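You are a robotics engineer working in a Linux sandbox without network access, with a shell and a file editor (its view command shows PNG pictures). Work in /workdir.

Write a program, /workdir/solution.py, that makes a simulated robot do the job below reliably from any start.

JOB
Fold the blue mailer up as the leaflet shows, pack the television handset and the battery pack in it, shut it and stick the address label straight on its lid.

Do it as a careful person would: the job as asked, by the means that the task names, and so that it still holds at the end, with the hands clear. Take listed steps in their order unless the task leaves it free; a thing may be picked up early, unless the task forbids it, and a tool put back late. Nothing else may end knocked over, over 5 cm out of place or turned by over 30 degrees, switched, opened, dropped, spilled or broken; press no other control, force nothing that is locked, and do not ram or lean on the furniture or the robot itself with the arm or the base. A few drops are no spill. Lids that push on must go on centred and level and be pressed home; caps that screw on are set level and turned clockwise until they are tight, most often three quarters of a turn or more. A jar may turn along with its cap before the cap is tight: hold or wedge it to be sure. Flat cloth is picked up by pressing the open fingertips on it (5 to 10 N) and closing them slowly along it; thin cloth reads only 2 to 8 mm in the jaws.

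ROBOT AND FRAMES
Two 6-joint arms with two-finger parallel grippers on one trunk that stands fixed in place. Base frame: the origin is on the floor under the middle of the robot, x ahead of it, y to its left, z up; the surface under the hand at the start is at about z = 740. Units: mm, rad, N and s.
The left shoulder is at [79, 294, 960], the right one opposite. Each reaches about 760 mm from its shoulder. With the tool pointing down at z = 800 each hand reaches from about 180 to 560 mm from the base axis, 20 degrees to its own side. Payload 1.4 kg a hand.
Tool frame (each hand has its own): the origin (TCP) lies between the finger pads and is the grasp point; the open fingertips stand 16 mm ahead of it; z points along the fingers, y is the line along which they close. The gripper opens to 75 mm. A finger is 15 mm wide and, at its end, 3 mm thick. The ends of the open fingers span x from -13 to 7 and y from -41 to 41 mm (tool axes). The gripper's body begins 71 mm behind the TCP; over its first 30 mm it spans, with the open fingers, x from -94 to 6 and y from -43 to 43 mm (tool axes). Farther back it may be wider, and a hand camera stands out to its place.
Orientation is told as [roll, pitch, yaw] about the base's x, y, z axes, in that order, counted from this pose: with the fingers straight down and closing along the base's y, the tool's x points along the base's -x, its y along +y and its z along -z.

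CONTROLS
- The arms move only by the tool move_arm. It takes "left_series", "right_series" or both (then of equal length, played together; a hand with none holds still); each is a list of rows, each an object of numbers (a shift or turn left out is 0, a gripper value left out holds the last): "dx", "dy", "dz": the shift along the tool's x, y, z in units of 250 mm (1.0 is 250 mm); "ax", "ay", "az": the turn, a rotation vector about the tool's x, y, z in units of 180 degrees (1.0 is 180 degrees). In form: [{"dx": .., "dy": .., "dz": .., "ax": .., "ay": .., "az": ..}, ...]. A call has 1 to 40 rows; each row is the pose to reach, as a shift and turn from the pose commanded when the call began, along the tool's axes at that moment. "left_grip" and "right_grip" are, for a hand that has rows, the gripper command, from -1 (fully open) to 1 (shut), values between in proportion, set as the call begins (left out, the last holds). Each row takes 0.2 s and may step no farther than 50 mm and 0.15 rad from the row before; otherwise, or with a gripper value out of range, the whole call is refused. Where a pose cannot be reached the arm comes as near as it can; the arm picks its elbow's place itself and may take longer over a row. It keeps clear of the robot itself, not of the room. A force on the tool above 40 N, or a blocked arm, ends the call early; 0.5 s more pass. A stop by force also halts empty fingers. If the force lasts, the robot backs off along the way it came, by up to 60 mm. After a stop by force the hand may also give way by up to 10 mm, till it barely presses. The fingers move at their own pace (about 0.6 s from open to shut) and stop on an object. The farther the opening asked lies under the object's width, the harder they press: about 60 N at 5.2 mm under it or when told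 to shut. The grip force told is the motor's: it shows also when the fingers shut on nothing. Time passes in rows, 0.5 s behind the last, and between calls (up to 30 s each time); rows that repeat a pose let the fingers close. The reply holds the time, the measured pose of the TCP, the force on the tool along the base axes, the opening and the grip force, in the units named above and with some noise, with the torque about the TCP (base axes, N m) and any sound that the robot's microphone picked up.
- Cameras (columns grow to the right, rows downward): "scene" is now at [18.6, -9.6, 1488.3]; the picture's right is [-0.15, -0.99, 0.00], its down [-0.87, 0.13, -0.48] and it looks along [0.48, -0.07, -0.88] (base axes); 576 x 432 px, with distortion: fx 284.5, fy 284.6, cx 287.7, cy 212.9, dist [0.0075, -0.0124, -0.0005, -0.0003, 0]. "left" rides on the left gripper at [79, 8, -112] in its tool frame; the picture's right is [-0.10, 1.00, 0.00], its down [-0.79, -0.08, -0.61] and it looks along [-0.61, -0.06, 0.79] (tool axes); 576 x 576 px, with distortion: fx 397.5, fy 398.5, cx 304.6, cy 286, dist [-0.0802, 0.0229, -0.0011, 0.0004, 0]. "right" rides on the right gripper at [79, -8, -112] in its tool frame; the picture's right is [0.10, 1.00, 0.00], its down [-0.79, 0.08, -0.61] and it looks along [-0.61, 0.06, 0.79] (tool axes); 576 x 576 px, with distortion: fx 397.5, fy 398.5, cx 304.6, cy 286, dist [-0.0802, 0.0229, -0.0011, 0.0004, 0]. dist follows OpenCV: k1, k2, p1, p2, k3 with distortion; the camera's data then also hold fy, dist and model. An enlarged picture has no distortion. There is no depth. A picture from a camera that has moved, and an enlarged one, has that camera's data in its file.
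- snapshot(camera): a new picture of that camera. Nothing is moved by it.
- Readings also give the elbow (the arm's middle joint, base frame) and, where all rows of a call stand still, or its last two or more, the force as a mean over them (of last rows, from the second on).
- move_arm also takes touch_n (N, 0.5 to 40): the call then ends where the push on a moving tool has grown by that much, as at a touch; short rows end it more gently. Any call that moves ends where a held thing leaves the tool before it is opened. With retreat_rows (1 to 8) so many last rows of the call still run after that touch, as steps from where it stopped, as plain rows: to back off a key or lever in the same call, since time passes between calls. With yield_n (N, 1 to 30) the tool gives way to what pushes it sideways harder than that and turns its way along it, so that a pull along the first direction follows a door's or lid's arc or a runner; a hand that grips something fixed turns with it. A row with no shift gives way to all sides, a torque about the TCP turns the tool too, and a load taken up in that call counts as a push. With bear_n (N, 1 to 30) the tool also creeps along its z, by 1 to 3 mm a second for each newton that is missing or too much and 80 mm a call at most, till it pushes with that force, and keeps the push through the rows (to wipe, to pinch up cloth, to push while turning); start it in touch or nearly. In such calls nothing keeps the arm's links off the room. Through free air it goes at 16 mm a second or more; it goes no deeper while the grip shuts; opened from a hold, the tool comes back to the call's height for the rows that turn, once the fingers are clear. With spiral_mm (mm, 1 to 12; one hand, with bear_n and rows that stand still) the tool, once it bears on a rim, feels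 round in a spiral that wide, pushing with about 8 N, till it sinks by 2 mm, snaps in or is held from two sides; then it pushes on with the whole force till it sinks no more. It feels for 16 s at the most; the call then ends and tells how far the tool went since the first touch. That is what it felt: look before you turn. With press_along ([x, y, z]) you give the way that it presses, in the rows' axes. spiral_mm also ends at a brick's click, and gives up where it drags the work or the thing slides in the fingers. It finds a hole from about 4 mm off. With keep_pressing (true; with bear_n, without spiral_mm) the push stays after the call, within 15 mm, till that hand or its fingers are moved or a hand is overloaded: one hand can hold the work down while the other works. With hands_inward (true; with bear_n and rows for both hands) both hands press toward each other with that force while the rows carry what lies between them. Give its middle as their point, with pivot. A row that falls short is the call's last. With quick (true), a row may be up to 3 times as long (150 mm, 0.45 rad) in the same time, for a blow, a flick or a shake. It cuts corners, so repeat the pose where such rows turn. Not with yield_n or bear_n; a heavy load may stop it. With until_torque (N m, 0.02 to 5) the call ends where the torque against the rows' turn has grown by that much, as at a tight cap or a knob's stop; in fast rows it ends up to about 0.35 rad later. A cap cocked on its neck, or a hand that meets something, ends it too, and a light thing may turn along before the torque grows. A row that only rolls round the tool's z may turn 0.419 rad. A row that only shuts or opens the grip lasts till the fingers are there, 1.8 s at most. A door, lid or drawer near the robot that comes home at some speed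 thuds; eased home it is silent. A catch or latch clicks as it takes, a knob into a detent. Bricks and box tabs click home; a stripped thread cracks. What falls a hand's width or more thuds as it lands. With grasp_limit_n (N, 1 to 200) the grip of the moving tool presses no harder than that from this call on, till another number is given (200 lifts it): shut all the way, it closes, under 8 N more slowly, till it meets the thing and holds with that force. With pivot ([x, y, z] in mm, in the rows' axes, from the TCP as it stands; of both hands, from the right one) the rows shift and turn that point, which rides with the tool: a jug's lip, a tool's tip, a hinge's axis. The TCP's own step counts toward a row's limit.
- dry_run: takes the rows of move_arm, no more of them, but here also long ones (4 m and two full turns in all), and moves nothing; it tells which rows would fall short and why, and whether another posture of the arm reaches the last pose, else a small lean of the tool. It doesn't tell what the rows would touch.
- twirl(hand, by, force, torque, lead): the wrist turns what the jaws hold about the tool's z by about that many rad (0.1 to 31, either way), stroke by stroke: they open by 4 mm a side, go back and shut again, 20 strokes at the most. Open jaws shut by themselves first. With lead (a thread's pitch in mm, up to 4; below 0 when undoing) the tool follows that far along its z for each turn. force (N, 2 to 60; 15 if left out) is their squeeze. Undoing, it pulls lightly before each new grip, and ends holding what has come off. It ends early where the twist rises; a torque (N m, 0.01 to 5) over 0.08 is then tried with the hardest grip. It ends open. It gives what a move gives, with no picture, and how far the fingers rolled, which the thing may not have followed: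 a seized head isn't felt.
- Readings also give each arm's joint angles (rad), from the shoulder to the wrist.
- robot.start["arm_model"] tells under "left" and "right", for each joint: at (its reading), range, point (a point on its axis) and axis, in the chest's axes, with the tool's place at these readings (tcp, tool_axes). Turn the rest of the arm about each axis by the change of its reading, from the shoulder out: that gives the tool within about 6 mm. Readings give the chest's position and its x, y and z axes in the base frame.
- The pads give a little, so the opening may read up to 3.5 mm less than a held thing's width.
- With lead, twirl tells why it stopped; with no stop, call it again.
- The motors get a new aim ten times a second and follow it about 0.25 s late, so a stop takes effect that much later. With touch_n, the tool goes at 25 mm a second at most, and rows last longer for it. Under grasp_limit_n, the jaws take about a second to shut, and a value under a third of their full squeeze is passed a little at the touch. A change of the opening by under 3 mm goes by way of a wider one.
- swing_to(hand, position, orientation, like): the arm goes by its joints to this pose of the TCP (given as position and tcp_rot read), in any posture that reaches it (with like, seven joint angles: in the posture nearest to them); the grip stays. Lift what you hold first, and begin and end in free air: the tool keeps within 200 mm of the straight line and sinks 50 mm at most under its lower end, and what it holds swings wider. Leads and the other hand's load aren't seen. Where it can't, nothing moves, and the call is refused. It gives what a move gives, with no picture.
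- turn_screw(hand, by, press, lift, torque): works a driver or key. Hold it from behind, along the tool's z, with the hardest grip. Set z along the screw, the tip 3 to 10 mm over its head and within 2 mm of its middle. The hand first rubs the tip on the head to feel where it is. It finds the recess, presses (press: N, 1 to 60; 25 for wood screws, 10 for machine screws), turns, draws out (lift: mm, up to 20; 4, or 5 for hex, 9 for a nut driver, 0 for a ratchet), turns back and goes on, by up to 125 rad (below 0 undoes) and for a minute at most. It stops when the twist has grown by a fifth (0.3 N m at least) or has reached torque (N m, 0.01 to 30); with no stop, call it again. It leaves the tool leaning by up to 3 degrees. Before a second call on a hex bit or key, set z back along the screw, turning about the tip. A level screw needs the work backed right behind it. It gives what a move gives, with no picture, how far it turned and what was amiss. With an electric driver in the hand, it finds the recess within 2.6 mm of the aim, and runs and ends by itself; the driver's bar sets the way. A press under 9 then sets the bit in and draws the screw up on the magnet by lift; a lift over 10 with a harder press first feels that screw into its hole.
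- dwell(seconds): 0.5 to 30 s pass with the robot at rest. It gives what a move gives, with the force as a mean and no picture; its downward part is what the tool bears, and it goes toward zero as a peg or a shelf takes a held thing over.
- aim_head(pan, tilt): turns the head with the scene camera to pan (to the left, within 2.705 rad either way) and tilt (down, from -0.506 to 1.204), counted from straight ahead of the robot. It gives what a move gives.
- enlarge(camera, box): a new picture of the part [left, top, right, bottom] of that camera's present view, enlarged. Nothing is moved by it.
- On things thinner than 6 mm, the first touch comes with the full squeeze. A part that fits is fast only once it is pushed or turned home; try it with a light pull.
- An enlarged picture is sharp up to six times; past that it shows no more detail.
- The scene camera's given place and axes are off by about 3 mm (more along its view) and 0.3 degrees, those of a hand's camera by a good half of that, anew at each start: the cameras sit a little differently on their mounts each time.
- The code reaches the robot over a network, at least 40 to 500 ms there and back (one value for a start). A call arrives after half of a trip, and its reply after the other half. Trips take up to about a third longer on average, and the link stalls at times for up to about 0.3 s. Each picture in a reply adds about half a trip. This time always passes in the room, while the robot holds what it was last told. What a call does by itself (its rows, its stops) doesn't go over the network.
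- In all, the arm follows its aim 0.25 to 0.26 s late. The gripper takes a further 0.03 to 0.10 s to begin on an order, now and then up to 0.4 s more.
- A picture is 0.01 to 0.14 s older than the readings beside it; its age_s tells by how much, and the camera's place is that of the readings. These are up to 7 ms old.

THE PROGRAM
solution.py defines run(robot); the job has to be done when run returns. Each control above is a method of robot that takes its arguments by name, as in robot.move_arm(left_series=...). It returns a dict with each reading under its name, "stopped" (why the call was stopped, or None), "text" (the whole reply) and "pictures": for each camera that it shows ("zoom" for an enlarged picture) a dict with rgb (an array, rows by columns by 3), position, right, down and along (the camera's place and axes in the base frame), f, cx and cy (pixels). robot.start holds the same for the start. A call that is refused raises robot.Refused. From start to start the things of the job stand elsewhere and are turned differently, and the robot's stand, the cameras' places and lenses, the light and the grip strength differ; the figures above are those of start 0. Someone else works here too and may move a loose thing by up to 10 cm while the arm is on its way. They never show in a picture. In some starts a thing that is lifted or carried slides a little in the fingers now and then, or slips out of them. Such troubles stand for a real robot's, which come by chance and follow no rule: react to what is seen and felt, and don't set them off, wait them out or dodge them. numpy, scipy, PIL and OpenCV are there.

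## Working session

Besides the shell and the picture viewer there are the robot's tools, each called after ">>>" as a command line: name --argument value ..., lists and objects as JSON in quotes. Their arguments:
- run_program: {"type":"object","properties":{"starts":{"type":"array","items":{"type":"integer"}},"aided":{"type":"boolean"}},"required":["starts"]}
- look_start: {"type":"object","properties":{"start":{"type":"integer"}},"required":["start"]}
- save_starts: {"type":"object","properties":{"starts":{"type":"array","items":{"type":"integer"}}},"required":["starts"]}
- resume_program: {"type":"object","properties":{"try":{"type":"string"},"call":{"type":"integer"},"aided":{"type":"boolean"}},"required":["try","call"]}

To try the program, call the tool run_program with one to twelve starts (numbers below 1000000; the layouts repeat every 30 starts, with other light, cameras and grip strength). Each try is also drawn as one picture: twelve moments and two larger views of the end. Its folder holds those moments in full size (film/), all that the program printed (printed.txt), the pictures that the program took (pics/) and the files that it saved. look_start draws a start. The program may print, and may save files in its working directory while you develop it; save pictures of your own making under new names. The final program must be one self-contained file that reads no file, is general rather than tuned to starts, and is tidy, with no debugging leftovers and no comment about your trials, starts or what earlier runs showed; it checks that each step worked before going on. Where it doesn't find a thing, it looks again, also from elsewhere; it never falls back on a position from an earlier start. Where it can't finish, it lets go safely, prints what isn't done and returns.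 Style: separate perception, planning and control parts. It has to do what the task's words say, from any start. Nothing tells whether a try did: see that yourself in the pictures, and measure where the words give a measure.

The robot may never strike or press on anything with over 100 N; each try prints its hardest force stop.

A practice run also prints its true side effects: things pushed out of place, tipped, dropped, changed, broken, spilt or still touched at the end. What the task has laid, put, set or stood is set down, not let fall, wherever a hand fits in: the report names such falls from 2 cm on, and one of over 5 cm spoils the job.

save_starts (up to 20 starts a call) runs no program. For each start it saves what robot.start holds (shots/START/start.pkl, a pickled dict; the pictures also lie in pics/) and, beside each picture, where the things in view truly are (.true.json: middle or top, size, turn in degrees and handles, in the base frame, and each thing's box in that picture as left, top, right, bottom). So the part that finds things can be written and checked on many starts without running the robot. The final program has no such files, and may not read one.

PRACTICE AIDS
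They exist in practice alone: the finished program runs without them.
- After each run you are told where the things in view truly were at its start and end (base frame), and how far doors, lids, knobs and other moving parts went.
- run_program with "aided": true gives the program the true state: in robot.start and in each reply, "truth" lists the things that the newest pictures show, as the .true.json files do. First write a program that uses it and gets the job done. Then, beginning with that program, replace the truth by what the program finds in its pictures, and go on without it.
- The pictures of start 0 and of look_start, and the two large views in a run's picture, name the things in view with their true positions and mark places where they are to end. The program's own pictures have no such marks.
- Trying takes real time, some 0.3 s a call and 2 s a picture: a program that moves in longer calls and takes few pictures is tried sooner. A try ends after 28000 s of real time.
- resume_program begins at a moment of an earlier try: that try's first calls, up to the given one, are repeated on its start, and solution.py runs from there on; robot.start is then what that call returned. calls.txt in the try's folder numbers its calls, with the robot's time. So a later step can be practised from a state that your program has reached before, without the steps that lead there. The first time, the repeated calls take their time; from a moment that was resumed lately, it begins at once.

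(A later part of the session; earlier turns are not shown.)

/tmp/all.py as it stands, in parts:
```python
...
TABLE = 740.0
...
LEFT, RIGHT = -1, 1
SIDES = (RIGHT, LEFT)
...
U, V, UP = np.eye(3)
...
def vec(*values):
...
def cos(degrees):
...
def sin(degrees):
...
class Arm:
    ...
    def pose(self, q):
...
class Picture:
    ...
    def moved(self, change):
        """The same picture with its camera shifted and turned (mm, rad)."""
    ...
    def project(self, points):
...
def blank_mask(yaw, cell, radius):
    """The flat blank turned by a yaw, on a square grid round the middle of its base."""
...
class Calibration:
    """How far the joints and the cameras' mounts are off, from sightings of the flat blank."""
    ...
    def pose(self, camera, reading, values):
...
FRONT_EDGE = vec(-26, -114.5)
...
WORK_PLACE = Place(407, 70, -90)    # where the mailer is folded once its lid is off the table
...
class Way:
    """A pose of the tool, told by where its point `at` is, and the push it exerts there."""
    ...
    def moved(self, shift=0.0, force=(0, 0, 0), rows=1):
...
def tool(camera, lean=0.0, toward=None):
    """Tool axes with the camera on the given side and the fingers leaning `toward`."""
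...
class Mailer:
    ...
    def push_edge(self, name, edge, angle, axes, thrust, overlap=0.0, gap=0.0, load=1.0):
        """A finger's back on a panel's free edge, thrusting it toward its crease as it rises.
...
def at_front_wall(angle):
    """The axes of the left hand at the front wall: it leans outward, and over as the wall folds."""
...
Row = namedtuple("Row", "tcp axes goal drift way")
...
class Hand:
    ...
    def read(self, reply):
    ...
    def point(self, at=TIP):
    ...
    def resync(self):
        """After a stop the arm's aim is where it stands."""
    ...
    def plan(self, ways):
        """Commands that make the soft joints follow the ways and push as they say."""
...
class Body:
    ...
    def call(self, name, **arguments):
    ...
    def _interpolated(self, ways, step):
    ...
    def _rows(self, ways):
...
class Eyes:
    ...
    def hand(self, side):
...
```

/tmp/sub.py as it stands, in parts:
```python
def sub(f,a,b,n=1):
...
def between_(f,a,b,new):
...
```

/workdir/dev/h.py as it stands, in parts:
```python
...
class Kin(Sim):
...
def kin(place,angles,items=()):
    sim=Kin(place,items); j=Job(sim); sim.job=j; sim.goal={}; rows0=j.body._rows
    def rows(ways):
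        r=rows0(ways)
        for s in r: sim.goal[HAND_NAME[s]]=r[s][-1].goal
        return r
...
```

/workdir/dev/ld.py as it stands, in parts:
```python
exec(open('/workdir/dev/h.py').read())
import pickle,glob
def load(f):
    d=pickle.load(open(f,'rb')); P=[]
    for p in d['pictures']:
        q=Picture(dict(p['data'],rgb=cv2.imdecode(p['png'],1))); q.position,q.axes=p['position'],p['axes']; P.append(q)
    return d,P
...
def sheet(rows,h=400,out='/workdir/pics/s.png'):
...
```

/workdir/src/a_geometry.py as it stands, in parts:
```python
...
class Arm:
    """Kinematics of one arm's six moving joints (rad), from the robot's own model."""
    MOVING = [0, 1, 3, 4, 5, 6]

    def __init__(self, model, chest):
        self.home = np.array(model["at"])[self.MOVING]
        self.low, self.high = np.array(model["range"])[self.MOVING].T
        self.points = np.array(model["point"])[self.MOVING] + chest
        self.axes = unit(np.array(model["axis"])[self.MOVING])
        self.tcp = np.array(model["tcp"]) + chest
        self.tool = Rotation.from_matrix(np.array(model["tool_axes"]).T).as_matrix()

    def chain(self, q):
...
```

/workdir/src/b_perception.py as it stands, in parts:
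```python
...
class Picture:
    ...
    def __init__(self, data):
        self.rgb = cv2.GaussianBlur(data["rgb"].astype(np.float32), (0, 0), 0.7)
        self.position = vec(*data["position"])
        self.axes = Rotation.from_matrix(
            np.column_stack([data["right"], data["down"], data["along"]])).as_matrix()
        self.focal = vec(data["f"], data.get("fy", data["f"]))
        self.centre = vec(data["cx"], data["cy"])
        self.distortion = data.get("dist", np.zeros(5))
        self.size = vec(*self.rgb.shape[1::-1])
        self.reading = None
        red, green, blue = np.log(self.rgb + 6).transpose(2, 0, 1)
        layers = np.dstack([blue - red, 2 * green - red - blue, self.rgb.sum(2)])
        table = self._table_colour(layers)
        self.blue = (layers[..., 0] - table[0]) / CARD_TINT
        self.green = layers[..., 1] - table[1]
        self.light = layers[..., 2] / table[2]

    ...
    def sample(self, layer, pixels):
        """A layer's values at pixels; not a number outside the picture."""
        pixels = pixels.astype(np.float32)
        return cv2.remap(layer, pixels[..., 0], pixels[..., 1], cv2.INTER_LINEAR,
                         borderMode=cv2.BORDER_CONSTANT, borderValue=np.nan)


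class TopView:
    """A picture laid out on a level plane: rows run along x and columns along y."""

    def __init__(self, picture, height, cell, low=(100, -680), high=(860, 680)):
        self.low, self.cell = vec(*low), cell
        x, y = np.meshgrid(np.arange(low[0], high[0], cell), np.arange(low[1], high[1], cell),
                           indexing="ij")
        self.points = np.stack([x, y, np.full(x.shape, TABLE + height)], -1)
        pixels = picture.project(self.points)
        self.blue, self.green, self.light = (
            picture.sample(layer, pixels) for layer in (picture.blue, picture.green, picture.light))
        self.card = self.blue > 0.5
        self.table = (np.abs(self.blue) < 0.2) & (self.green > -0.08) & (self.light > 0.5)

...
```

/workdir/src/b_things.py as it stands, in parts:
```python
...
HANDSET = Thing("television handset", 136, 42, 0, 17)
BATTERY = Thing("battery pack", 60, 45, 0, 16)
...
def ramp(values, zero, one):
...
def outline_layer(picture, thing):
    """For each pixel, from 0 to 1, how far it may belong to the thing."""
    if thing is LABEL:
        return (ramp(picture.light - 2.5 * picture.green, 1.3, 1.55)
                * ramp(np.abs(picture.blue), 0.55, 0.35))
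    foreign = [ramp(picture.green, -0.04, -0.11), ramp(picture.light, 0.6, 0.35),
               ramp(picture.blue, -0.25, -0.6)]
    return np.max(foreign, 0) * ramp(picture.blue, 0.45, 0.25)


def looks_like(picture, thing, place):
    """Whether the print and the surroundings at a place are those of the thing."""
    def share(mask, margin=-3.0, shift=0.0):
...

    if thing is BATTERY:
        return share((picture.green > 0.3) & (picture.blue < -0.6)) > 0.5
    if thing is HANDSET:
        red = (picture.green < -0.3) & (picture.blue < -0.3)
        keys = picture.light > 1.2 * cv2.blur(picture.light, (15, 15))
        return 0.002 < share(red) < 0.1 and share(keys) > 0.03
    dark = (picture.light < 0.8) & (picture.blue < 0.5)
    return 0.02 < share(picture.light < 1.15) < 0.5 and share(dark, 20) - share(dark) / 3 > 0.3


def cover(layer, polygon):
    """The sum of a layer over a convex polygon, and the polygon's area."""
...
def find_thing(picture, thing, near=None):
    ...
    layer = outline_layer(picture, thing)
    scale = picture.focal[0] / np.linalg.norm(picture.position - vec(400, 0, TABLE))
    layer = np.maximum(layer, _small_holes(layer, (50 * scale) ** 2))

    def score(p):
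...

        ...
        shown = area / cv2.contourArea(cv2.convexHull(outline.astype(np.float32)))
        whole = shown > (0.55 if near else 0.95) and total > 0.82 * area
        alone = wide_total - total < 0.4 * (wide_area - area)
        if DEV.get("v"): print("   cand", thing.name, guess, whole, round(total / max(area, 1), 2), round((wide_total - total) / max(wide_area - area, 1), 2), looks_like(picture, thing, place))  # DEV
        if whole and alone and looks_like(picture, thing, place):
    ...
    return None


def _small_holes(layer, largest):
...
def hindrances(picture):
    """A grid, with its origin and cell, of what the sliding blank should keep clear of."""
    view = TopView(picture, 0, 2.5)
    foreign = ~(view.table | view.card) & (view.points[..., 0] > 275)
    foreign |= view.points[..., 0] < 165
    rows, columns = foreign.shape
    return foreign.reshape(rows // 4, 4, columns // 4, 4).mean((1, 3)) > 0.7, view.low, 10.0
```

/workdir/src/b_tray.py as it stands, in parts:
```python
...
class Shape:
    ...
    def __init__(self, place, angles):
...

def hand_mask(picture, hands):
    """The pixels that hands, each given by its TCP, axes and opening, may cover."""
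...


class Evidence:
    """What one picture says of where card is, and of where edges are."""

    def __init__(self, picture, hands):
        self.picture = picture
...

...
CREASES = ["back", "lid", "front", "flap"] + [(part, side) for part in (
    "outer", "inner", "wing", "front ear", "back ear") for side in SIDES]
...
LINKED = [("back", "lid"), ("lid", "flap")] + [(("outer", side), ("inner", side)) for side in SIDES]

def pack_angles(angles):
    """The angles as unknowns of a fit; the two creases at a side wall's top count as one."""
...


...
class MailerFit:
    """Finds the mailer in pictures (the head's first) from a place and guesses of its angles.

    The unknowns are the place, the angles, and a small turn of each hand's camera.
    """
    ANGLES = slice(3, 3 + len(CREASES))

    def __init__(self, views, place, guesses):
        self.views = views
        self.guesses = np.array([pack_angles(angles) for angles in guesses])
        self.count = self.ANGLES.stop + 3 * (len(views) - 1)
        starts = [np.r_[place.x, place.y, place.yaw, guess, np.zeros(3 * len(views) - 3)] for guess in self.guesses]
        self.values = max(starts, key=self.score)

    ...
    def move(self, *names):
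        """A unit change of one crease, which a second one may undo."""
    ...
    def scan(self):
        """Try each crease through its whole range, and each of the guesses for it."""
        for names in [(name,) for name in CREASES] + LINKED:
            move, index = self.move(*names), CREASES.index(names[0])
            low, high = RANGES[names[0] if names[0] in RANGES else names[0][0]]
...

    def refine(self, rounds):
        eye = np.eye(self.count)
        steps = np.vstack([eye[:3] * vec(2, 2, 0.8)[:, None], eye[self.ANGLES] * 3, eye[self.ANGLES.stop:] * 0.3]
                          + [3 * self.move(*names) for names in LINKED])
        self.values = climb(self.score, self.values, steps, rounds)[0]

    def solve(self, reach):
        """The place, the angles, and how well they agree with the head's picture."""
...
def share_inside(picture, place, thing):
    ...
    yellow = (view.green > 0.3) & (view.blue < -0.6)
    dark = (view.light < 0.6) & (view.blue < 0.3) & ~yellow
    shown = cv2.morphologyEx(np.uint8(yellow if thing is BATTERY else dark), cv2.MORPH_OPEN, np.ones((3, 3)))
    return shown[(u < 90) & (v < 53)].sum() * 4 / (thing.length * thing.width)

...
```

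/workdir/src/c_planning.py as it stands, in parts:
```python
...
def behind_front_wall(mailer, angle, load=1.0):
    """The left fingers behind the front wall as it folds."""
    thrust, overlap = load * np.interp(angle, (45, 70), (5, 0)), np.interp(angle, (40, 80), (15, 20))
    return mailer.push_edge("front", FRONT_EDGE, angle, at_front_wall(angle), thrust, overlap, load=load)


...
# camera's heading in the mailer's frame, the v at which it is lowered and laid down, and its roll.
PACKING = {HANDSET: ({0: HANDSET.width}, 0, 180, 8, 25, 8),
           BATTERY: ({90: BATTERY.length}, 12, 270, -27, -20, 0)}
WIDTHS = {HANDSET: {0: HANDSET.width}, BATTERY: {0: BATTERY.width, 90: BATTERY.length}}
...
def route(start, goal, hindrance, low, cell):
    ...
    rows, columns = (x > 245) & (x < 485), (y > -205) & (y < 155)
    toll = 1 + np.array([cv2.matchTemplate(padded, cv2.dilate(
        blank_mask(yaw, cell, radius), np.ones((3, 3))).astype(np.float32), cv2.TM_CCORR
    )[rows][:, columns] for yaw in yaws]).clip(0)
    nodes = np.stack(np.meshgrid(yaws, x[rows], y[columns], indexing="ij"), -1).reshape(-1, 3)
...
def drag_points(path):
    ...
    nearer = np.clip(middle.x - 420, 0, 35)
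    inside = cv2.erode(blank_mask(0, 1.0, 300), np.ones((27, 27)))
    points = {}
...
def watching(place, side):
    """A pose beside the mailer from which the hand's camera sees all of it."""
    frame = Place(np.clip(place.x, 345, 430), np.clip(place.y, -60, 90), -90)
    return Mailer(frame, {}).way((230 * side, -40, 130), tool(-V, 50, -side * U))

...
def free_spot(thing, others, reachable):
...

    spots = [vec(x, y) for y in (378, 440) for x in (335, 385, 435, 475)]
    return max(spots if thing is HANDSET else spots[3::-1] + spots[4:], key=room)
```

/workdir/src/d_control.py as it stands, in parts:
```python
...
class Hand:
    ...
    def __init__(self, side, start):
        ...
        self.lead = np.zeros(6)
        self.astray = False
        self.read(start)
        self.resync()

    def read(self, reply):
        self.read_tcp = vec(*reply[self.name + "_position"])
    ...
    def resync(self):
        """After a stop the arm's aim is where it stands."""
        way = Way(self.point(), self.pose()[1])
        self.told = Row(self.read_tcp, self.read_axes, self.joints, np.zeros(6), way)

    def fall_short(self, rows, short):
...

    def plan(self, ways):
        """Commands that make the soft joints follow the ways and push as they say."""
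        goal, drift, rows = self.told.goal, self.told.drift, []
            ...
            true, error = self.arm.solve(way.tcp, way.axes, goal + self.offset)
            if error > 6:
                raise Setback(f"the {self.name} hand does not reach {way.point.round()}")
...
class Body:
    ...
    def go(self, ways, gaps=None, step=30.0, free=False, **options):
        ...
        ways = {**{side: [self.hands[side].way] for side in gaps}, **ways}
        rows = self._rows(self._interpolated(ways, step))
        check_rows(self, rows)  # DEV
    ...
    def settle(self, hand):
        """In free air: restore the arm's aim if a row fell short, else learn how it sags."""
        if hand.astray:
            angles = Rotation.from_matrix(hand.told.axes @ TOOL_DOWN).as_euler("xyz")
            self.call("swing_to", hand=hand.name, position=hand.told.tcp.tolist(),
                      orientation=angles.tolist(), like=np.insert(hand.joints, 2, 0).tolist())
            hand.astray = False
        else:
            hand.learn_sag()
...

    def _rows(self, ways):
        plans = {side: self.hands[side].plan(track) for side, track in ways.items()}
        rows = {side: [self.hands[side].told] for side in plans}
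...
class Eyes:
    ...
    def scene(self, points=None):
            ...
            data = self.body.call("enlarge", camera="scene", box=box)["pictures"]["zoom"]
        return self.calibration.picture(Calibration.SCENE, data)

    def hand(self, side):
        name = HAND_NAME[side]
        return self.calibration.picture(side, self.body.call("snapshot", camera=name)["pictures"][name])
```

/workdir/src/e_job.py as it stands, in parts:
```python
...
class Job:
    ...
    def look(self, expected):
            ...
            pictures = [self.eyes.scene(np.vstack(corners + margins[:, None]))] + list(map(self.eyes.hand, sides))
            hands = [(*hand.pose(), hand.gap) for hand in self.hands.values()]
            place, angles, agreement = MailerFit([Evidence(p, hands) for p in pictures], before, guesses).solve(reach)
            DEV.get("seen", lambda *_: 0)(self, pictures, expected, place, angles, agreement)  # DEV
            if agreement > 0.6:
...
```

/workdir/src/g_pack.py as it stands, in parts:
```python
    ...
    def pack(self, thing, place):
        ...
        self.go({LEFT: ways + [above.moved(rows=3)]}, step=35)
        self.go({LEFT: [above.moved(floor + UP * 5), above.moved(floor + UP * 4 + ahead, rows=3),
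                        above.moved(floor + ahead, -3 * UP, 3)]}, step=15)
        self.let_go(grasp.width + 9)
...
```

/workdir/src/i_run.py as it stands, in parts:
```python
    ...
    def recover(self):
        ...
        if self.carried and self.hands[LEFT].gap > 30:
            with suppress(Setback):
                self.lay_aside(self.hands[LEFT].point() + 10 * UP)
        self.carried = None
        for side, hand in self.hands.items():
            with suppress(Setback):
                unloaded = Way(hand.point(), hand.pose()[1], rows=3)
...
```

View /workdir/pics/s.png

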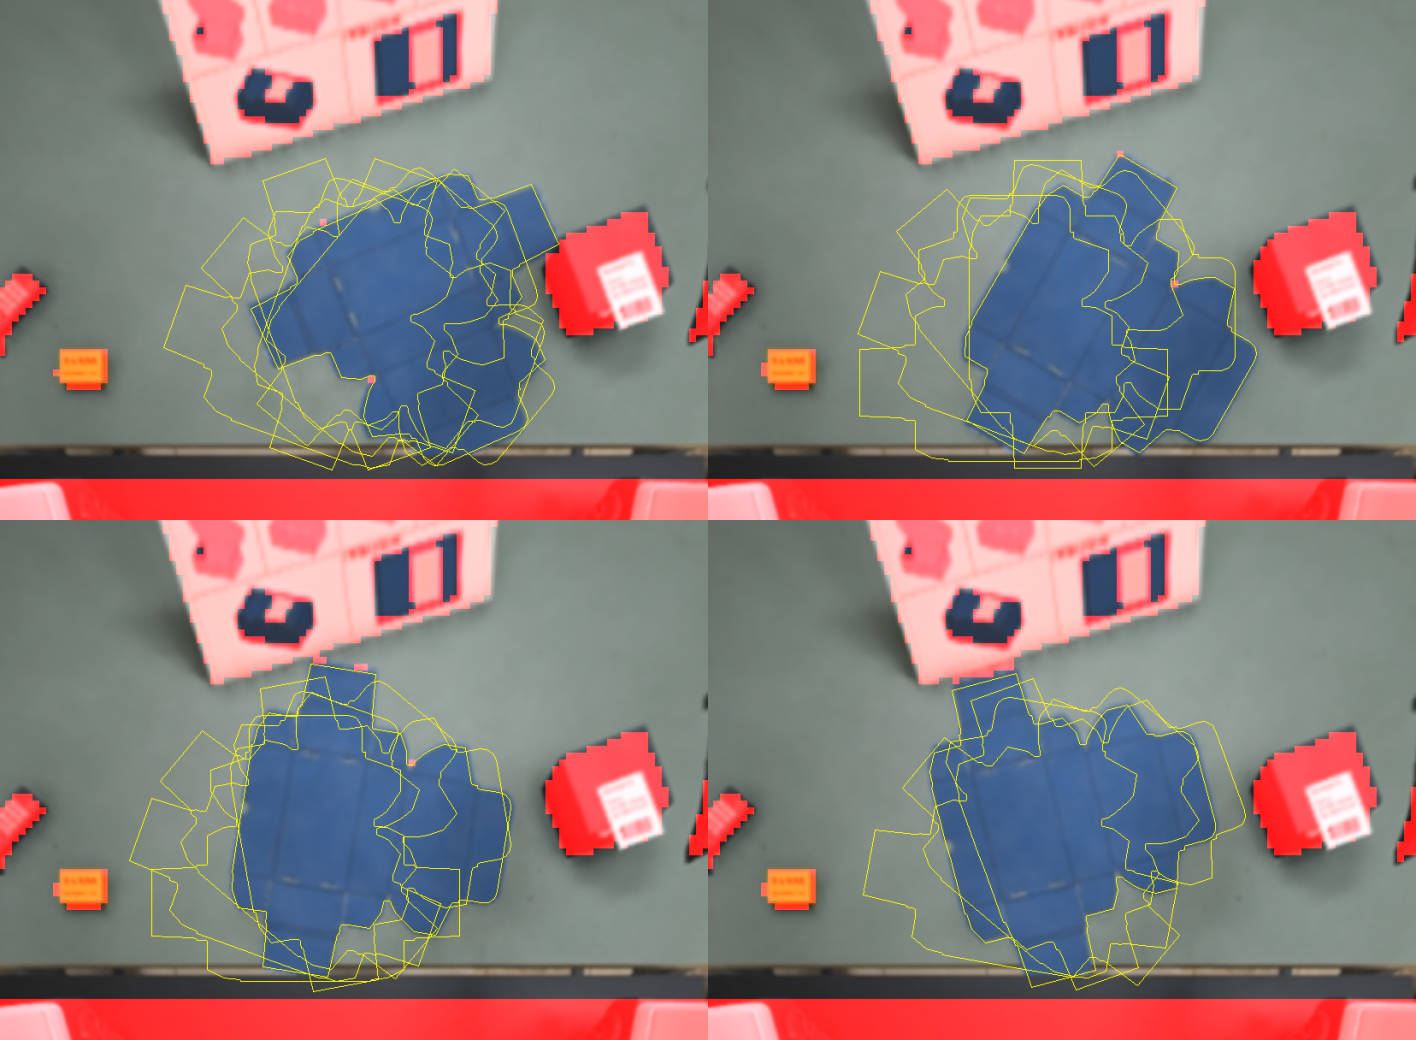

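```bash
cd /workdir && tail -62 runs/084_start2/log.txt | cut -c1-210; python3 - <<'EOF'
import pickle,glob
for f in sorted(glob.glob('/workdir/runs/084_start2/*_05[4-9]*.pkl')):
    try: d=pickle.load(open(f,'rb')); print(f[-22:],d['truth'].get('address label'))
    except Exception as e: pass
EOF
ls runs/084_start2 | grep -v "^look\|^thing\|^ck"
```

```text
!!! setback the robot refused: it found no way there; nothing moved
   NEAR {'arms': (2, 0, '4[-118,0,-165]>5[-44,-3,-216]')}
[592] insist<recover t=1250 |r[ 51   0 100] P[-1.1  1.5 -1.6] g14 |l[-71   3  87] P[ 1.1 -0.6 -1.6] g0
   NEAR {'arms': (3, 0, '5[-96,16,-75]>5[-96,16,-75]')}
[593] insist<recover t=1251 |r[ 68  -2 133] P[-5.4  0.9  2.4] g14 |l[-48   7 108] P[ 0.3  0.1 -6.5] g0
   NEAR {'arms': (-3, 3, '5[-54,-4,-30]>5[-54,-4,-30]')}
[594] insist<recover t=1252 |r[ 68  -3 137] P[-5.1  1.8  1.4] g14 |l[-46  12 114] P[ 3.9  0.4 -5.7] g14
   NEAR {'arms': (7, 0, '5[-96,16,-75]>5[-96,16,-75]')}
[595] insist<recover t=1254 |r[ 35   6 140] P[ 1.2  1.1 -1.6] g14 |l[-71   3 146] P[-3.4  0.4  2.3] g14
[597] settle<withdraw t=1260 |r[ 180 -136  136] P[ 2.  -3.1  1. ] g0
[598] settle<withdraw t=1260
## (398,-30,-61) 1.00 Ri=187!179(t84) Li=186!179(t84) Rfe=104!89 Lfe=100!89 Lbe=100!90
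   label Place(x=17.999984741210938, y=2.9999923706054688, yaw=-0.0)
    television handset [-3. 17. 12.] -178 0
    battery pack [ -2. -25.  20.] -179 25
    address label [18.  2. 62.] 0 2
=== checkpoint 602 at call 602
--- rub the label down (call 602)
   NEAR {'arms': (-8, 21, '4[-118,0,-165]>5[-44,-3,-216]')}
[603] reach<rub_label t=1269 |r[ 39   5 104] P[-2.1  4.3 -1.3] g0 |l[-87   6  96] P[ 21.8   2.7 -29.4] g0
      > left hand out of reach, approached as far as the arm can: row 20 (row 20: the arm would meet the other arm; short by 23.0 mm and 0.0 rad)
      > right hand out of reach, approached as far as the arm can: row 20 (row 20: the arm would meet the other arm; short by 21.0 mm and 0.017 rad)
      > stopped in row 21 (left hand): the arm was blocked (hand on the other arm); the commanded pose is now the measured one
!!! setback stopped in row 21 (left hand): the arm was blocked (hand on the other arm); the commanded pose is now the measured one
[604] insist<recover t=1270 |r[ 36   6 103] P[ 0.5 -0.1  1. ] g14
   NEAR {'arms': (8, 0, '5[-96,16,-75]>5[-96,16,-75]')}
[605] insist<recover t=1272 |r[ 48   6 134] P[-2.3 -0.9  5.7] g14 |l[-69  11 120] P[-0.3  1.4 -6.6] g0
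   NEAR {'arms': (7, 2, '5[-54,-4,-30]>5[-54,-4,-30]')}
[606] insist<recover t=1273 |r[ 49   4 146] P[-1.9 -0.2  3.6] g14 |l[-62  13 133] P[ 4.1  1.  -7.6] g14
## (398,-30,-61) 1.00 Ri=187!179(t84) Li=186!179(t84) Rfe=104!89 Lfe=100!89 Lbe=100!90
   label Place(x=17.0, y=2.0, yaw=-0.0)
    television handset [-3. 17. 12.] -178 0
    battery pack [ -2. -25.  20.] -179 25
    address label [18.  2. 62.] 0 2
=== checkpoint 611 at call 611
--- rub the label down (call 611)
   NEAR {'arms': (-2, 20, '4[-118,0,-165]>5[-44,-3,-216]')}
   NEAR {'arms': (-13, 0, '4[-118,0,-165]>5[-44,-3,-216]')}
[613] bear<rub_label t=1287 |r[41  4 81] P[-3.   2.7 -9.6] g0 |l[-83   7  69] P[ 12.4   0.7 -23.1] g0
      > left hand out of reach, approached as far as the arm can: row 1 (row 1: the arm would meet the other arm; short by 4.0 mm and 0.017 rad)
      > right hand out of reach, approached as far as the arm can: row 1 (row 1: the arm would meet the other arm; short by 15.0 mm and 0.035 rad) Lfe=90
!!! setback a hand could not follow its way
   NEAR {'arms': (-1, 0, '4[-118,0,-165]>5[-44,-3,-216]')}
[614] insist<recover t=1289 |r[51  1 89] P[-1.4  1.3 -1.5] g14 |l[-74   6  72] P[ 1.1 -1.  -0.8] g0 Lfe=89
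   NEAR {'arms': (3, 3, '5[-96,16,-75]>5[-54,-4,-30]')}
[615] insist<recover t=1290 |r[ 67  -2 116] P[-6.2 -0.3  4.4] g14 |l[-53   9  89] P[-0.1 -0.1 -4.3] g0
      > right hand out of reach, approached as far as the arm can: row 3 (row 3: the arm would meet the other arm; short by 7.0 mm and 0.0 rad)
   NEAR {'arms': (5, 2, '5[-54,-4,-30]>5[-54,-4,-30]')}
[616] insist<recover t=1291 |r[ 67  -4 121] P[-4.9  1.7 -0.2] g14 |l[-52  14  95] P[ 3.4  0.2 -5.3] g14
   NEAR {'arms': (-5, 3, '5[-54,-4,-30]>5[-96,16,-75]')}
[617] insist<recover t=1293 |r[ 35  10 132] P[ 1.4  1.1 -5. ] g14 |l[-77   4 136] P[-2.5  0.5  1.8] g14
[619] settle<withdraw t=1298 |r[ 179 -136  136] P[ 3.2 -3.2  2.5] g0
[620] settle<withdraw t=1299 |l[-211   78  128] P[-4.8  1.5  3.1] g0
## (398,-30,-61) 1.00 Ri=187!179(t84) Li=186!179(t84) Rfe=104!89 Lfe=100!89 Lbe=100!90
   label Place(x=18.0, y=2.0, yaw=-0.0)
    television handset [-3. 17. 12.] -178 0
    battery pack [ -2. -25.  20.] -179 25
    address label [18.  2. 62.] 0 2
=== checkpoint 624 at call 624
[625] insist<recover t=1304 |r[ 173 -126  136] P[ 5.7 -3.9  5.3] g14
[626] insist<recover t=1305 |l[-203   80  124] P[-5.1  2.   4.8] g14
real time 2134
2/label_above_0552.pkl {'name': 'address label', 'centre': [410.0, -30.0, 834.0], 'size': [62.0, 85.0, 0.0], 'yaw': -61.0, 'tilt': 47, 'foot_top_z': [804.0, 865.0], 'n': 552}
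4_start2/look_0564.pkl {'name': 'address label', 'centre': [400.0, -38.0, 802.0], 'size': [62.0, 85.0, 0.0], 'yaw': -61.0, 'tilt': 3, 'foot_top_z': [800.0, 804.0], 'n': 564}
4_start2/look_0576.pkl {'name': 'address label', 'centre': [400.0, -38.0, 802.0], 'size': [62.0, 85.0, 0.0], 'yaw': -61.0, 'tilt': 3, 'foot_top_z': [800.0, 804.0], 'n': 576}
4_start2/look_0589.pkl {'name': 'address label', 'centre': [402.0, -42.0, 802.0], 'size': [62.0, 85.0, 0.0], 'yaw': -61.0, 'tilt': 2, 'foot_top_z': [800.0, 804.0], 'n': 589}
start2/pinned_0557.pkl {'name': 'address label', 'centre': [403.0, -36.0, 813.0], 'size': [62.0, 85.0, 0.0], 'yaw': -61.0, 'tilt': 1, 'foot_top_z': [802.0, 823.0], 'n': 557}
_start2/thing_0542.pkl {'name': 'address label', 'centre': [475.0, -355.0, 815.0], 'size': [62.0, 85.0, 0.0], 'yaw': -59.0, 'tilt': 0, 'foot_top_z': [814.0, 816.0], 'n': 542}
_start2/thing_0544.pkl {'name': 'address label', 'centre': [475.0, -355.0, 815.0], 'size': [62.0, 85.0, 0.0], 'yaw': -59.0, 'tilt': 0, 'foot_top_z': [814.0, 816.0], 'n': 544}
calls.txt
film
film.png
label_above_0552.pkl
log.txt
pics
pinned_0557.pkl
printed.txt
solution.py
```

```bash
cd /workdir && grep -n "crease the lid" runs/084_start2/log.txt; sed -n '/--- crease the lid/,/--- rub/p' runs/084_start2/log.txt | cut -c1-190; cat > /tmp/l2.py <<'EOF'
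exec(open('/workdir/dev/ld.py').read())
r=[]
for f in ('label_above_0552','pinned_0557','look_0564'):
    d,P=load(f'/workdir/runs/084_start2/{f}.pkl'); r.append([np.clip(p.rgb,0,255).astype(np.uint8) for p in P[:2]])
sheet([r[0]+r[2][:1],r[1]+r[2][1:]],430)
EOF
python3 /tmp/l2.py
```

```text
255:--- crease the lid (call 486)
--- crease the lid (call 486)
## (390,8,-91) 0.99 B=91 L=49 T=62 Ri=186!179(t84) Li=186!179(t79) Rfe=86 Lfe=83!89 Rbe=90 Lbe=102
=== checkpoint 498 at call 498
--- tuck the lid in (call 498)
[499] tuck_flap<work_through t=1076 |r[ 17 -26 154] P[0.4 0.4 1.4] g56 B=91 L=48 Rfe=89 Rt=84 Ri=95
[502] tuck_flap<work_through t=1085 |r[ 23 -20  88] P[-0.1  2.5 -0.8] g56 L=58 T=99 Lfe=90 Lbe=90 Lt=84 Li=96
[503] tuck_flap<work_through t=1087 |r[ 23 -23  77] P[-0.1  1.2 -3.6] g56 L=67
[504] tuck_flap<work_through t=1088 |r[ 24 -28  64] P[-0.3 -0.3 -2.3] g55 L=87 T=92
[506] tuck_flap<work_through t=1092 |r[ 24 -28  58] P[  0.1  -0.1 -11.2] g55 L=91 T=88 Lfe=89 Li=95
[507] tuck_flap<work_through t=1103
## (390,7,-91) 1.00 B=91 L=90 T=111 Ri=186!179(t84) Li=186!179(t84) Rw=84!96 Lw=80!91 Rbe=94 Lbe=99!90
   label None
=== checkpoint 513 at call 513
--- stick the label on (call 513)
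   found address label  (array([ 482.2, -356.2,  210.8]), array([-0.8,  1.1, -0.3]))
   NEAR {'arms': (4, 0, '5[-96,16,-75]>5[-96,16,-75]')}
[518] slide<turn_box t=1124 |r[109  43  59] P[  0.4   4.3 -11. ] g0 |l[-28 -37  63] P[ 2.9 -2.6 -9.8] g0 box(383,-28,-66,t0)
[519] slide<turn_box t=1125
[520] slide<turn_box t=1126 |r[107  42  59] P[ -1.5   4.9 -10. ] g0 |l[-29 -37  63] P[ 1.3 -2.2 -8.8] g0
[521] slide<turn_box t=1128 |r[105  42  59] P[ -2.4   5.5 -10.2] g0 box(384,-28,-66,t0)
[522] slide<turn_box t=1129 |l[-31 -36  63] P[ 0.2 -2.1 -8. ] g0
## (391,-31,-65) 1.00 T=84 Ri=188!179(t84) Li=186!179(t84) Lw=96 Rfe=96!89 Lfe=101!89 Lbe=100!90
   label None
    television handset [-3. 17. 12.] -177 0
    battery pack [ -2. -26.  20.] -178 25
=== checkpoint 528 at call 528
--- stick the label on (call 528)
   found address label  (array([ 482.2, -356.2,  210.8]), array([-0.8,  1.1, -0.3]))
   NEAR {'arms': (7, 4, '2[18,6,-155]>5[-114,85,-103]')}
[533] slide<turn_box t=1150 |r[75  1 59] P[ -1.6   5.5 -10.3] g0 box(384,-28,-65,t0)
   NEAR {'arms': (2, 2, '2[18,6,-155]>5[-114,85,-103]')}
[534] slide<turn_box t=1151 |r[72 16 59] P[ -1.8   5.7 -10.2] g0 |l[-81   0  63] P[ -0.6  -2.  -10.8] g0 box(389,-22,-61,t0)
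## (396,-25,-61) 1.00 Ri=186!179(t84) Li=186!179(t84) Rfe=103!89 Lfe=100!89 Lbe=100!90
   label None
    television handset [-3. 17. 12.] -178 0
    battery pack [ -2. -25.  20.] -179 25
=== checkpoint 540 at call 540
--- stick the label on (call 540)
   found address label  (array([ 482.2, -356. ,  211.5]), array([-0.8,  1.4,  0.4]))
[543] stick_label<work_through t=1166 |r[ 334 -151  154] P[-0.3  2.8 -1.7] g75
   found address label near (array([ 486.2, -358. ,  211. ]), array([ 3.2, -0.6, -0.1]))
[550] lay_label<stick_label t=1180 |r[ 19  -6 117] P[ 2.3 -6.9  6.6] g0 |l[-89  47 121] P[ 0.7  0.1 -0.7] g0
[553] lay_label<stick_label t=1183 |r[ 21 -23  75] P[ 0.7 -1.9  1.7] g0
[554] lay_label<stick_label t=1185 |l[22 17 83] P[ 0.1  0.1 -0.4] g0
[558] insist<lay_label t=1190 |r[ 21 -23  74] P[ 0.9 -3.5  3. ] g14 box(388,-23,-61,t0)
[559] insist<lay_label t=1192 |r[ 22 -58 103] P[-0.1  0.6 -0.9] g14 |l[24 19 67] P[ 0.6 -0.  -8.1] g0
## (396,-26,-61) 1.00 Ri=187!179(t84) Li=186!179(t84) Rfe=103!89 Lfe=100!89 Lbe=100!90
   label Place(x=17.999984741210938, y=2.0000076293945312, yaw=-0.0)
    television handset [-3. 18. 12.] -178 0
    battery pack [ -2. -25.  20.] -179 25
    address label [19.  3. 62.] 0 3
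=== checkpoint 565 at call 565
--- rub the label down (call 565)
```

View /workdir/pics/s.png

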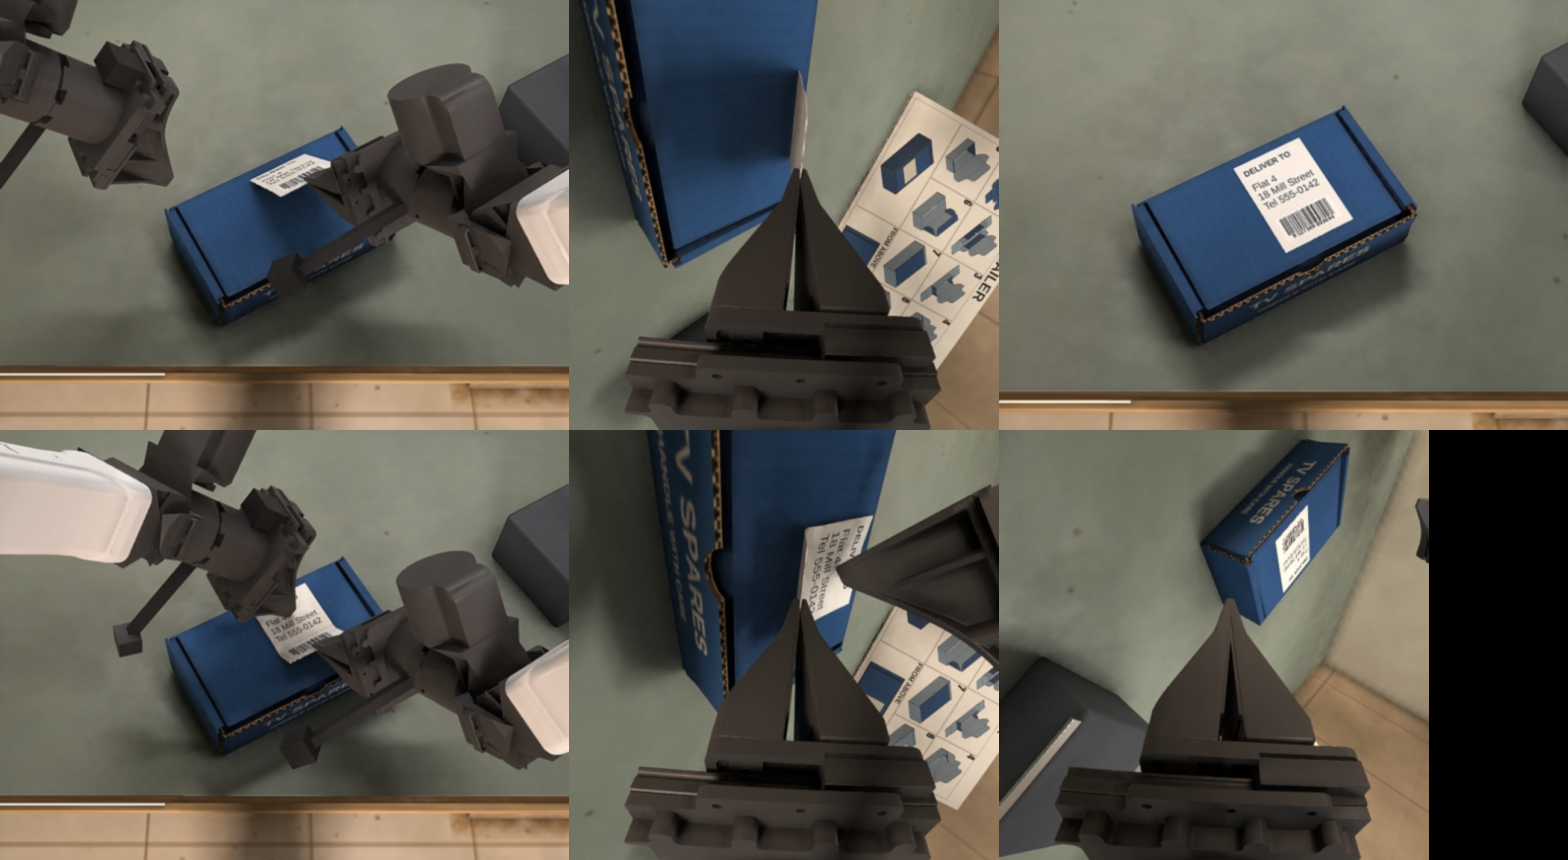

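```bash
cd /workdir && cat > /tmp/e1.py <<'EOF'
exec(open('/workdir/dev/sub.py').read())
T='/workdir/src/b_things.py'; Y='/workdir/src/b_tray.py'; K='/workdir/src/g_pack.py'; H='/workdir/src/h_label.py'; R='/workdir/src/i_run.py'
# --- elbow, leniency, re-anchoring
sub(G,'''    MOVING = [0, 1, 3, 4, 5, 6]
''','''    MOVING = [0, 1, 3, 4, 5, 6]
    LEAST_ELBOW = 0.6       # a straighter arm shakes
''')
sub(G,'''        self.points = np.array(model["point"])''','''        self.low[2] = self.LEAST_ELBOW
        self.points = np.array(model["point"])''')
sub(C,'''    def plan(self, ways):
        """Commands that make the soft joints follow the ways and push as they say."""''','''    def plan(self, ways, leeway):
        """Commands that make the soft joints follow the ways, within some mm, and push as they say."""''')
sub(C,'if error > 6:','if error > leeway:')
sub(C,'rows = self._rows(self._interpolated(ways, step))','rows = self._rows(self._interpolated(ways, step), 70 if free else 6)')
sub(C,'''    def _rows(self, ways):
        plans = {side: self.hands[side].plan(track) for''','''    def _rows(self, ways, leeway):
        plans = {side: self.hands[side].plan(track, leeway) for''')
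sub(C,'''        self.astray = False
        self.read(start)
        self.resync()
''','''        self.read(start)
        self.resync()
        self.astray = False
''')
sub(C,'''        """After a stop the arm's aim is where it stands."""
        way = Way(self.point(), self.pose()[1])
        self.told = Row(self.read_tcp, self.read_axes, self.joints, np.zeros(6), way)
''','''        """After a stop the arm's aim is roughly where it stands."""
        way = Way(self.point(), self.pose()[1])
        self.told, self.astray = Row(self.read_tcp, self.read_axes, self.joints, np.zeros(6), way), True
''')
sub(C,'''restore the arm's aim if a row fell short, else''','''restore the arm's aim if it was lost, else''')
sub(C,'''            self.call("swing_to", hand=hand.name, position=hand.told.tcp.tolist(),
                      orientation=angles.tolist(), like=np.insert(hand.joints, 2, 0).tolist())
            hand.astray = False
''','''            with suppress(Setback):
                self.call("swing_to", hand=hand.name, position=hand.told.tcp.tolist(),
                          orientation=angles.tolist(), like=np.insert(hand.joints, 2, 0).tolist())
                hand.astray = False
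''')
# --- pictures know where the hands are
sub(C,'''        return self.calibration.picture(Calibration.SCENE, data)
''','''        return self._picture(Calibration.SCENE, data)
''')
sub(C,'''        return self.calibration.picture(side, self.body.call("snapshot", camera=name)["pictures"][name])
''','''        return self._picture(side, self.body.call("snapshot", camera=name)["pictures"][name])

    def _picture(self, camera, data):
        picture = self.calibration.picture(camera, data)
        picture.hands = [(*hand.pose(), hand.gap) for hand in self.body.hands.values()]
        return picture
''')
sub(B,'''        self.reading = None
''','''        self.reading = None
        self.hands = []             # the TCP, axes and opening of each
''')
sub(B,'''                         borderMode=cv2.BORDER_CONSTANT, borderValue=np.nan)
''','''                         borderMode=cv2.BORDER_CONSTANT, borderValue=np.nan)

    def hand_mask(self):
        """The pixels that the hands may cover."""
        finger = ((8, -1, 18), (8, 6, 18), (-13, 6, 18), (-13, -1, 18), (12, 18, -42),
                  (22, -1, -66), (22, 33, -66), (-25, 33, -66), (-25, -1, -66))
        body = [(x, y, z) for x in (-95, 25) for y in (-65, 65) for z in (-64, -110, -190)]
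        mask = np.zeros(self.light.shape, np.float32)
        for tcp, axes, gap in self.hands:
            for part in [body] + [[(x, side * (gap / 2 + y), z) for x, y, z in finger] for side in SIDES]:
                points = tcp + np.array(part) @ axes.T
                points = points[(points - self.position) @ self.axes[:, 2] > 20]
                if len(points):
                    cv2.fillConvexPoly(mask, cv2.convexHull(self.project(points).astype(np.int32)), 1)
        return mask
''')
between_(Y,'def hand_mask(picture, hands):','class Evidence:','')
sub(Y,'def __init__(self, picture, hands):','def __init__(self, picture):')
sub(Y,'hand_mask(picture, hands)','picture.hand_mask()')
# --- only the creases that can still move are fitted
sub(Y,'''    """Finds the mailer in pictures (the head's first) from a place and guesses of its angles.

    The unknowns are the place, the angles, and a small turn of each hand's camera.
    """''','''    """Finds the mailer in pictures (the head's first) from a place and guesses of its angles.

    The unknowns are the place, the angles that are not known, and a small turn of each hand's camera.
    """''')
sub(Y,'''    def __init__(self, views, place, guesses):
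        self.views = views
        self.guesses = np.array([pack_angles(angles) for angles in guesses])
''','''    def __init__(self, pictures, place, guesses, known):
        self.views = [Evidence(picture) for picture in pictures]
        self.guesses = np.array([pack_angles(angles | known) for angles in guesses])
        self.creases = [names for names in [(name,) for name in CREASES] + LINKED if not known.keys() & names]
''')
sub(Y,'''        self.count = self.ANGLES.stop + 3 * (len(views) - 1)
        starts = [np.r_[place.x, place.y, place.yaw, guess, np.zeros(3 * len(views) - 3)] for guess in self.guesses]
''','''        tilts = np.zeros(3 * len(pictures) - 3)
        self.count = self.ANGLES.stop + len(tilts)
        starts = [np.r_[place.x, place.y, place.yaw, guess, tilts] for guess in self.guesses]
''')
sub(Y,'for names in [(name,) for name in CREASES] + LINKED:\n            move','for names in self.creases:\n            move')
sub(Y,'''vec(2, 2, 0.8)[:, None], eye[self.ANGLES] * 3, eye[self.ANGLES.stop:] * 0.3]
                          + [3 * self.move(*names) for names in LINKED])''','''vec(2, 2, 0.8)[:, None], eye[self.ANGLES.stop:] * 0.3]
                          + [3 * self.move(*names) for names in self.creases])''')
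sub(J,'''            hands = [(*hand.pose(), hand.gap) for hand in self.hands.values()]
            place, angles, agreement = MailerFit([Evidence(p, hands) for p in pictures], before, guesses).solve(reach)
''','''            place, angles, agreement = MailerFit(pictures, before, guesses, held_by(self.locked)).solve(reach)
''')
sub(Y,'''def pack_angles(angles):''','''def held_by(locked):
    """The angles of the creases that the locked side walls hold square."""
    names = [(part, side) for part in ("outer", "top", "inner", "front ear", "back ear") for side in locked]
    return dict.fromkeys(names + ["front", "back"] * (len(locked) == len(SIDES)), 90.0)


def pack_angles(angles):''')
sub(Y,'''    dark = (view.light < 0.6) & (view.blue < 0.3) & ~yellow
    shown = cv2.morphologyEx(np.uint8(yellow if thing is BATTERY else dark), cv2.MORPH_OPEN, np.ones((3, 3)))
    return shown[(u < 90) & (v < 53)].sum()''','''    grey = (view.blue < 0.45) & ~yellow
    shown = cv2.morphologyEx(np.uint8(yellow if thing is BATTERY else grey), cv2.MORPH_OPEN, np.ones((5, 5)))
    return shown[(u < 90) & (v < 53)].sum()''')
# --- things
between_(T,'''    foreign = [ramp(picture.green, -0.04''','def looks_like','''    if thing is BATTERY:
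        return ramp(picture.green, 0.12, 0.3) * ramp(picture.blue, -0.45, -0.7)
    grey = np.maximum(ramp(picture.green, -0.04, -0.1), ramp(picture.light, 0.4, 0.28))
    return grey * ramp(np.abs(picture.blue - 0.05), 0.36, 0.24) * ramp(picture.light, 1.2, 1.0)


''')
sub(T,'''    scale = picture.focal[0] / np.linalg.norm(picture.position - vec(400, 0, TABLE))
    layer = np.maximum(layer, _small_holes(layer, (50 * scale) ** 2))
''','''    scale = picture.focal[0] / np.linalg.norm(picture.position - (near or WORK_PLACE).origin)
    layer = np.maximum(layer, _small_holes(layer, (45 * scale) ** 2))
    if near and thing is HANDSET:
        layer = np.where(picture.hand_mask(), np.minimum(layer, 0.5), layer)
''')
sub(T,'''        whole = shown > (0.55 if near else 0.95) and total > 0.82 * area
        alone = wide_total - total < 0.4 * (wide_area - area)
''','''        whole = shown > (0.4 if near else 0.95) and total > (0.72 if near else 0.8) * area
        alone = wide_total - total < (0.6 if near else 0.4) * (wide_area - area)
''')
between_(T,'''    rows, columns = foreign.shape
''',None,'''    rows, columns = foreign.shape
    solid = np.uint8(foreign.reshape(rows // 4, 4, columns // 4, 4).mean((1, 3)) > 0.7)
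    room = ndimage.distance_transform_edt(~ndimage.binary_opening(solid, np.ones((2, 2))))
    return 2 * ramp(room, 4.5, 0) ** 2, view.low, 10.0
''')
sub(T,'view.points[..., 0] < 165','view.points[..., 0] < 150')
sub(T,'of what the sliding blank should keep clear of."""','of how near things are that the sliding blank might meet."""')
sub(P,'''    toll = 1 + np.array([cv2.matchTemplate(padded, cv2.dilate(
        blank_mask(yaw, cell, radius), np.ones((3, 3))).astype(np.float32), cv2.TM_CCORR
    )[rows][:, columns] for yaw in yaws]).clip(0)''','''    masks = [blank_mask(yaw, cell, radius).astype(np.float32) for yaw in yaws]
    toll = 1 + np.array([cv2.matchTemplate(padded, mask, cv2.TM_CCORR)[rows][:, columns] for mask in masks]).clip(0)''')
sub(P,'np.ones((27, 27))','np.ones((37, 37))')
# --- front wall, watching, stowing, packing
sub(P,'''    thrust, overlap = load * np.interp(angle, (45, 70), (5, 0)), np.interp(angle, (40, 80), (15, 20))
    return mailer.push_edge("front", FRONT_EDGE, angle, at_front_wall(angle), thrust, overlap, load=load)
''','''    thrust = load * np.interp(angle, (45, 70), (4, 0))
    way = mailer.push_edge("front", FRONT_EDGE, angle, at_front_wall(angle), thrust, 15, load=load)
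    up_the_wall = mailer.place.axes @ vec(0, -cos(angle), sin(angle))
    return way.moved(force=way.force + load * np.interp(angle, (40, 60, 110, 135), (0, 1.5, 1.5, 0.75)) * up_the_wall)
''')
sub(P,'''np.clip(place.y, -60, 90), -90)
    return Mailer(frame, {}).way((230 * side, -40, 130), tool(-V, 50, -side * U))''','''np.clip(place.y, -60, 70), -90)
    out, lean = (230, 50) if side == RIGHT else (208, 42)
    return Mailer(frame, {}).way((out * side, -40, 130), tool(-V, lean, -side * U))''')
sub(P,'for y in (378, 440)','for y in (378, 425)')
sub(P,'''PACKING = {HANDSET: ({0: HANDSET.width}, 0, 180, 8, 25, 8),
           BATTERY: ({90: BATTERY.length}, 12, 270, -27, -20, 0)}''','''PACKING = {HANDSET: ({0: HANDSET.width}, 0, 180, 10, 30, 15),
           BATTERY: ({90: BATTERY.length}, 12, 270, -17, -30, 0)}''')
sub(K,'''[above.moved(floor + UP * 5), above.moved(floor + UP * 4 + ahead, rows=3),
                        above.moved(floor + ahead, -3 * UP, 3)]}, step=15)''','''[above.moved(floor + UP * 26), above.moved(floor + UP * 24 + ahead, rows=3),
                        above.moved(floor + UP * 4 + ahead), above.moved(floor + ahead, -3 * UP, 3)]}, step=15)''')
EOF
python3 /tmp/e1.py && python3 - <<'EOF'
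import re
f='/workdir/dev/ld.py'; s=open(f).read()
s=s.replace("q.position,q.axes=p['position'],p['axes'];","q.position,q.axes=p['position'],p['axes']; q.hands=[(*a,g) for a,g in d['hands'].values()];")
open(f,'w').write(s)
f='/workdir/dev/h.py'; s=open(f).read()
s=s.replace("def rows(ways):\n        r=rows0(ways)","def rows(ways,l):\n        r=rows0(ways,l)"); open(f,'w').write(s)
EOF
python3 /tmp/t2.py '/workdir/runs/08[3-9]_*/thing_*.pkl' near; python3 /tmp/t2.py '/workdir/runs/08[3-9]_*/thing_*.pkl' far
```

```text
083_start17/thing_0021.pkl batt h 133 err [20.  -5.8 -0.5] vs near [ 8.  -1.2 -1.2] 
083_start17/thing_0023.pkl batt h 58 err [22.5 -8.8 -0.5] vs near [ 3.  -3.2 -0.8] 
084_start0/thing_0387.pkl batt h 46 err None vs near None 
084_start0/thing_0411.pkl batt h 50 err None vs near None 
084_start0/thing_0435.pkl batt h 48 err None vs near None 
084_start17/thing_0021.pkl batt h 132 err [19.5 -6.2 -0.2] vs near [ 8.2 -2.  -0.8] 
084_start17/thing_0023.pkl batt h 59 err [22.  -9.8 -0.5] vs near [ 3.  -3.2 -1. ] 
084_start5/thing_0023.pkl tele h 47 err [-31.  -30.5  -3.2] vs near [-25.8 -15.8  -2.5] 
084_start5/thing_0025.pkl tele h 134 err [ 30.2 -21.2  -0.2] vs near [63.2  7.5  1.8] 
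084_start5/thing_0033.pkl tele h 124 err [-26.5 -19.8  -1.5] vs near [-25.8 -14.2  -1. ] 
084_start5/thing_0035.pkl tele h 58 err [ 12.8 -18.2  -1.2] vs near [40.   1.  -0.8] 
084_start5/thing_0037.pkl tele h 134 err [ 12.5 -18.   -1. ] vs near [-0.5 -0.2  0. ] 
084_start5/thing_0039.pkl tele h 67 err [ 12.5 -18.8  -1. ] vs near [ 0.8 -0.8 -0.2] 
084_start8/thing_0021.pkl batt h 138 err [  9.8 -23.2  -0.8] vs near [ 9.8 -8.2  0.2] 
084_start8/thing_0023.pkl batt h 66 err [ 11.5 -24.2  -1.2] vs near [ 2.  -1.2 -0.2] 
15 of 128
083_start11/thing_0028.pkl tele h 260 err [-25.5 -10.8  -1.8] vs near None 
083_start11/thing_0034.pkl tele h 267 err [-26.  -10.8  -2. ] vs near None 
083_start11/thing_0040.pkl tele h 254 err [-24.8 -10.5  -2. ] vs near None 
083_start11/thing_0046.pkl tele h 267 err [-24.2 -10.5  -2. ] vs near None 
083_start11/thing_0048.pkl tele h 207 err None vs near None 
083_start11/thing_0049.pkl tele h 207 err None vs near None 
083_start11/thing_0051.pkl tele h 208 err [-24.8 -10.5  -2. ] vs near None 
083_start11/thing_0052.pkl tele h 208 err None vs near None 
083_start11/thing_0054.pkl tele h 207 err [-25.2 -11.   -1.5] vs near None 
9 of 88
```

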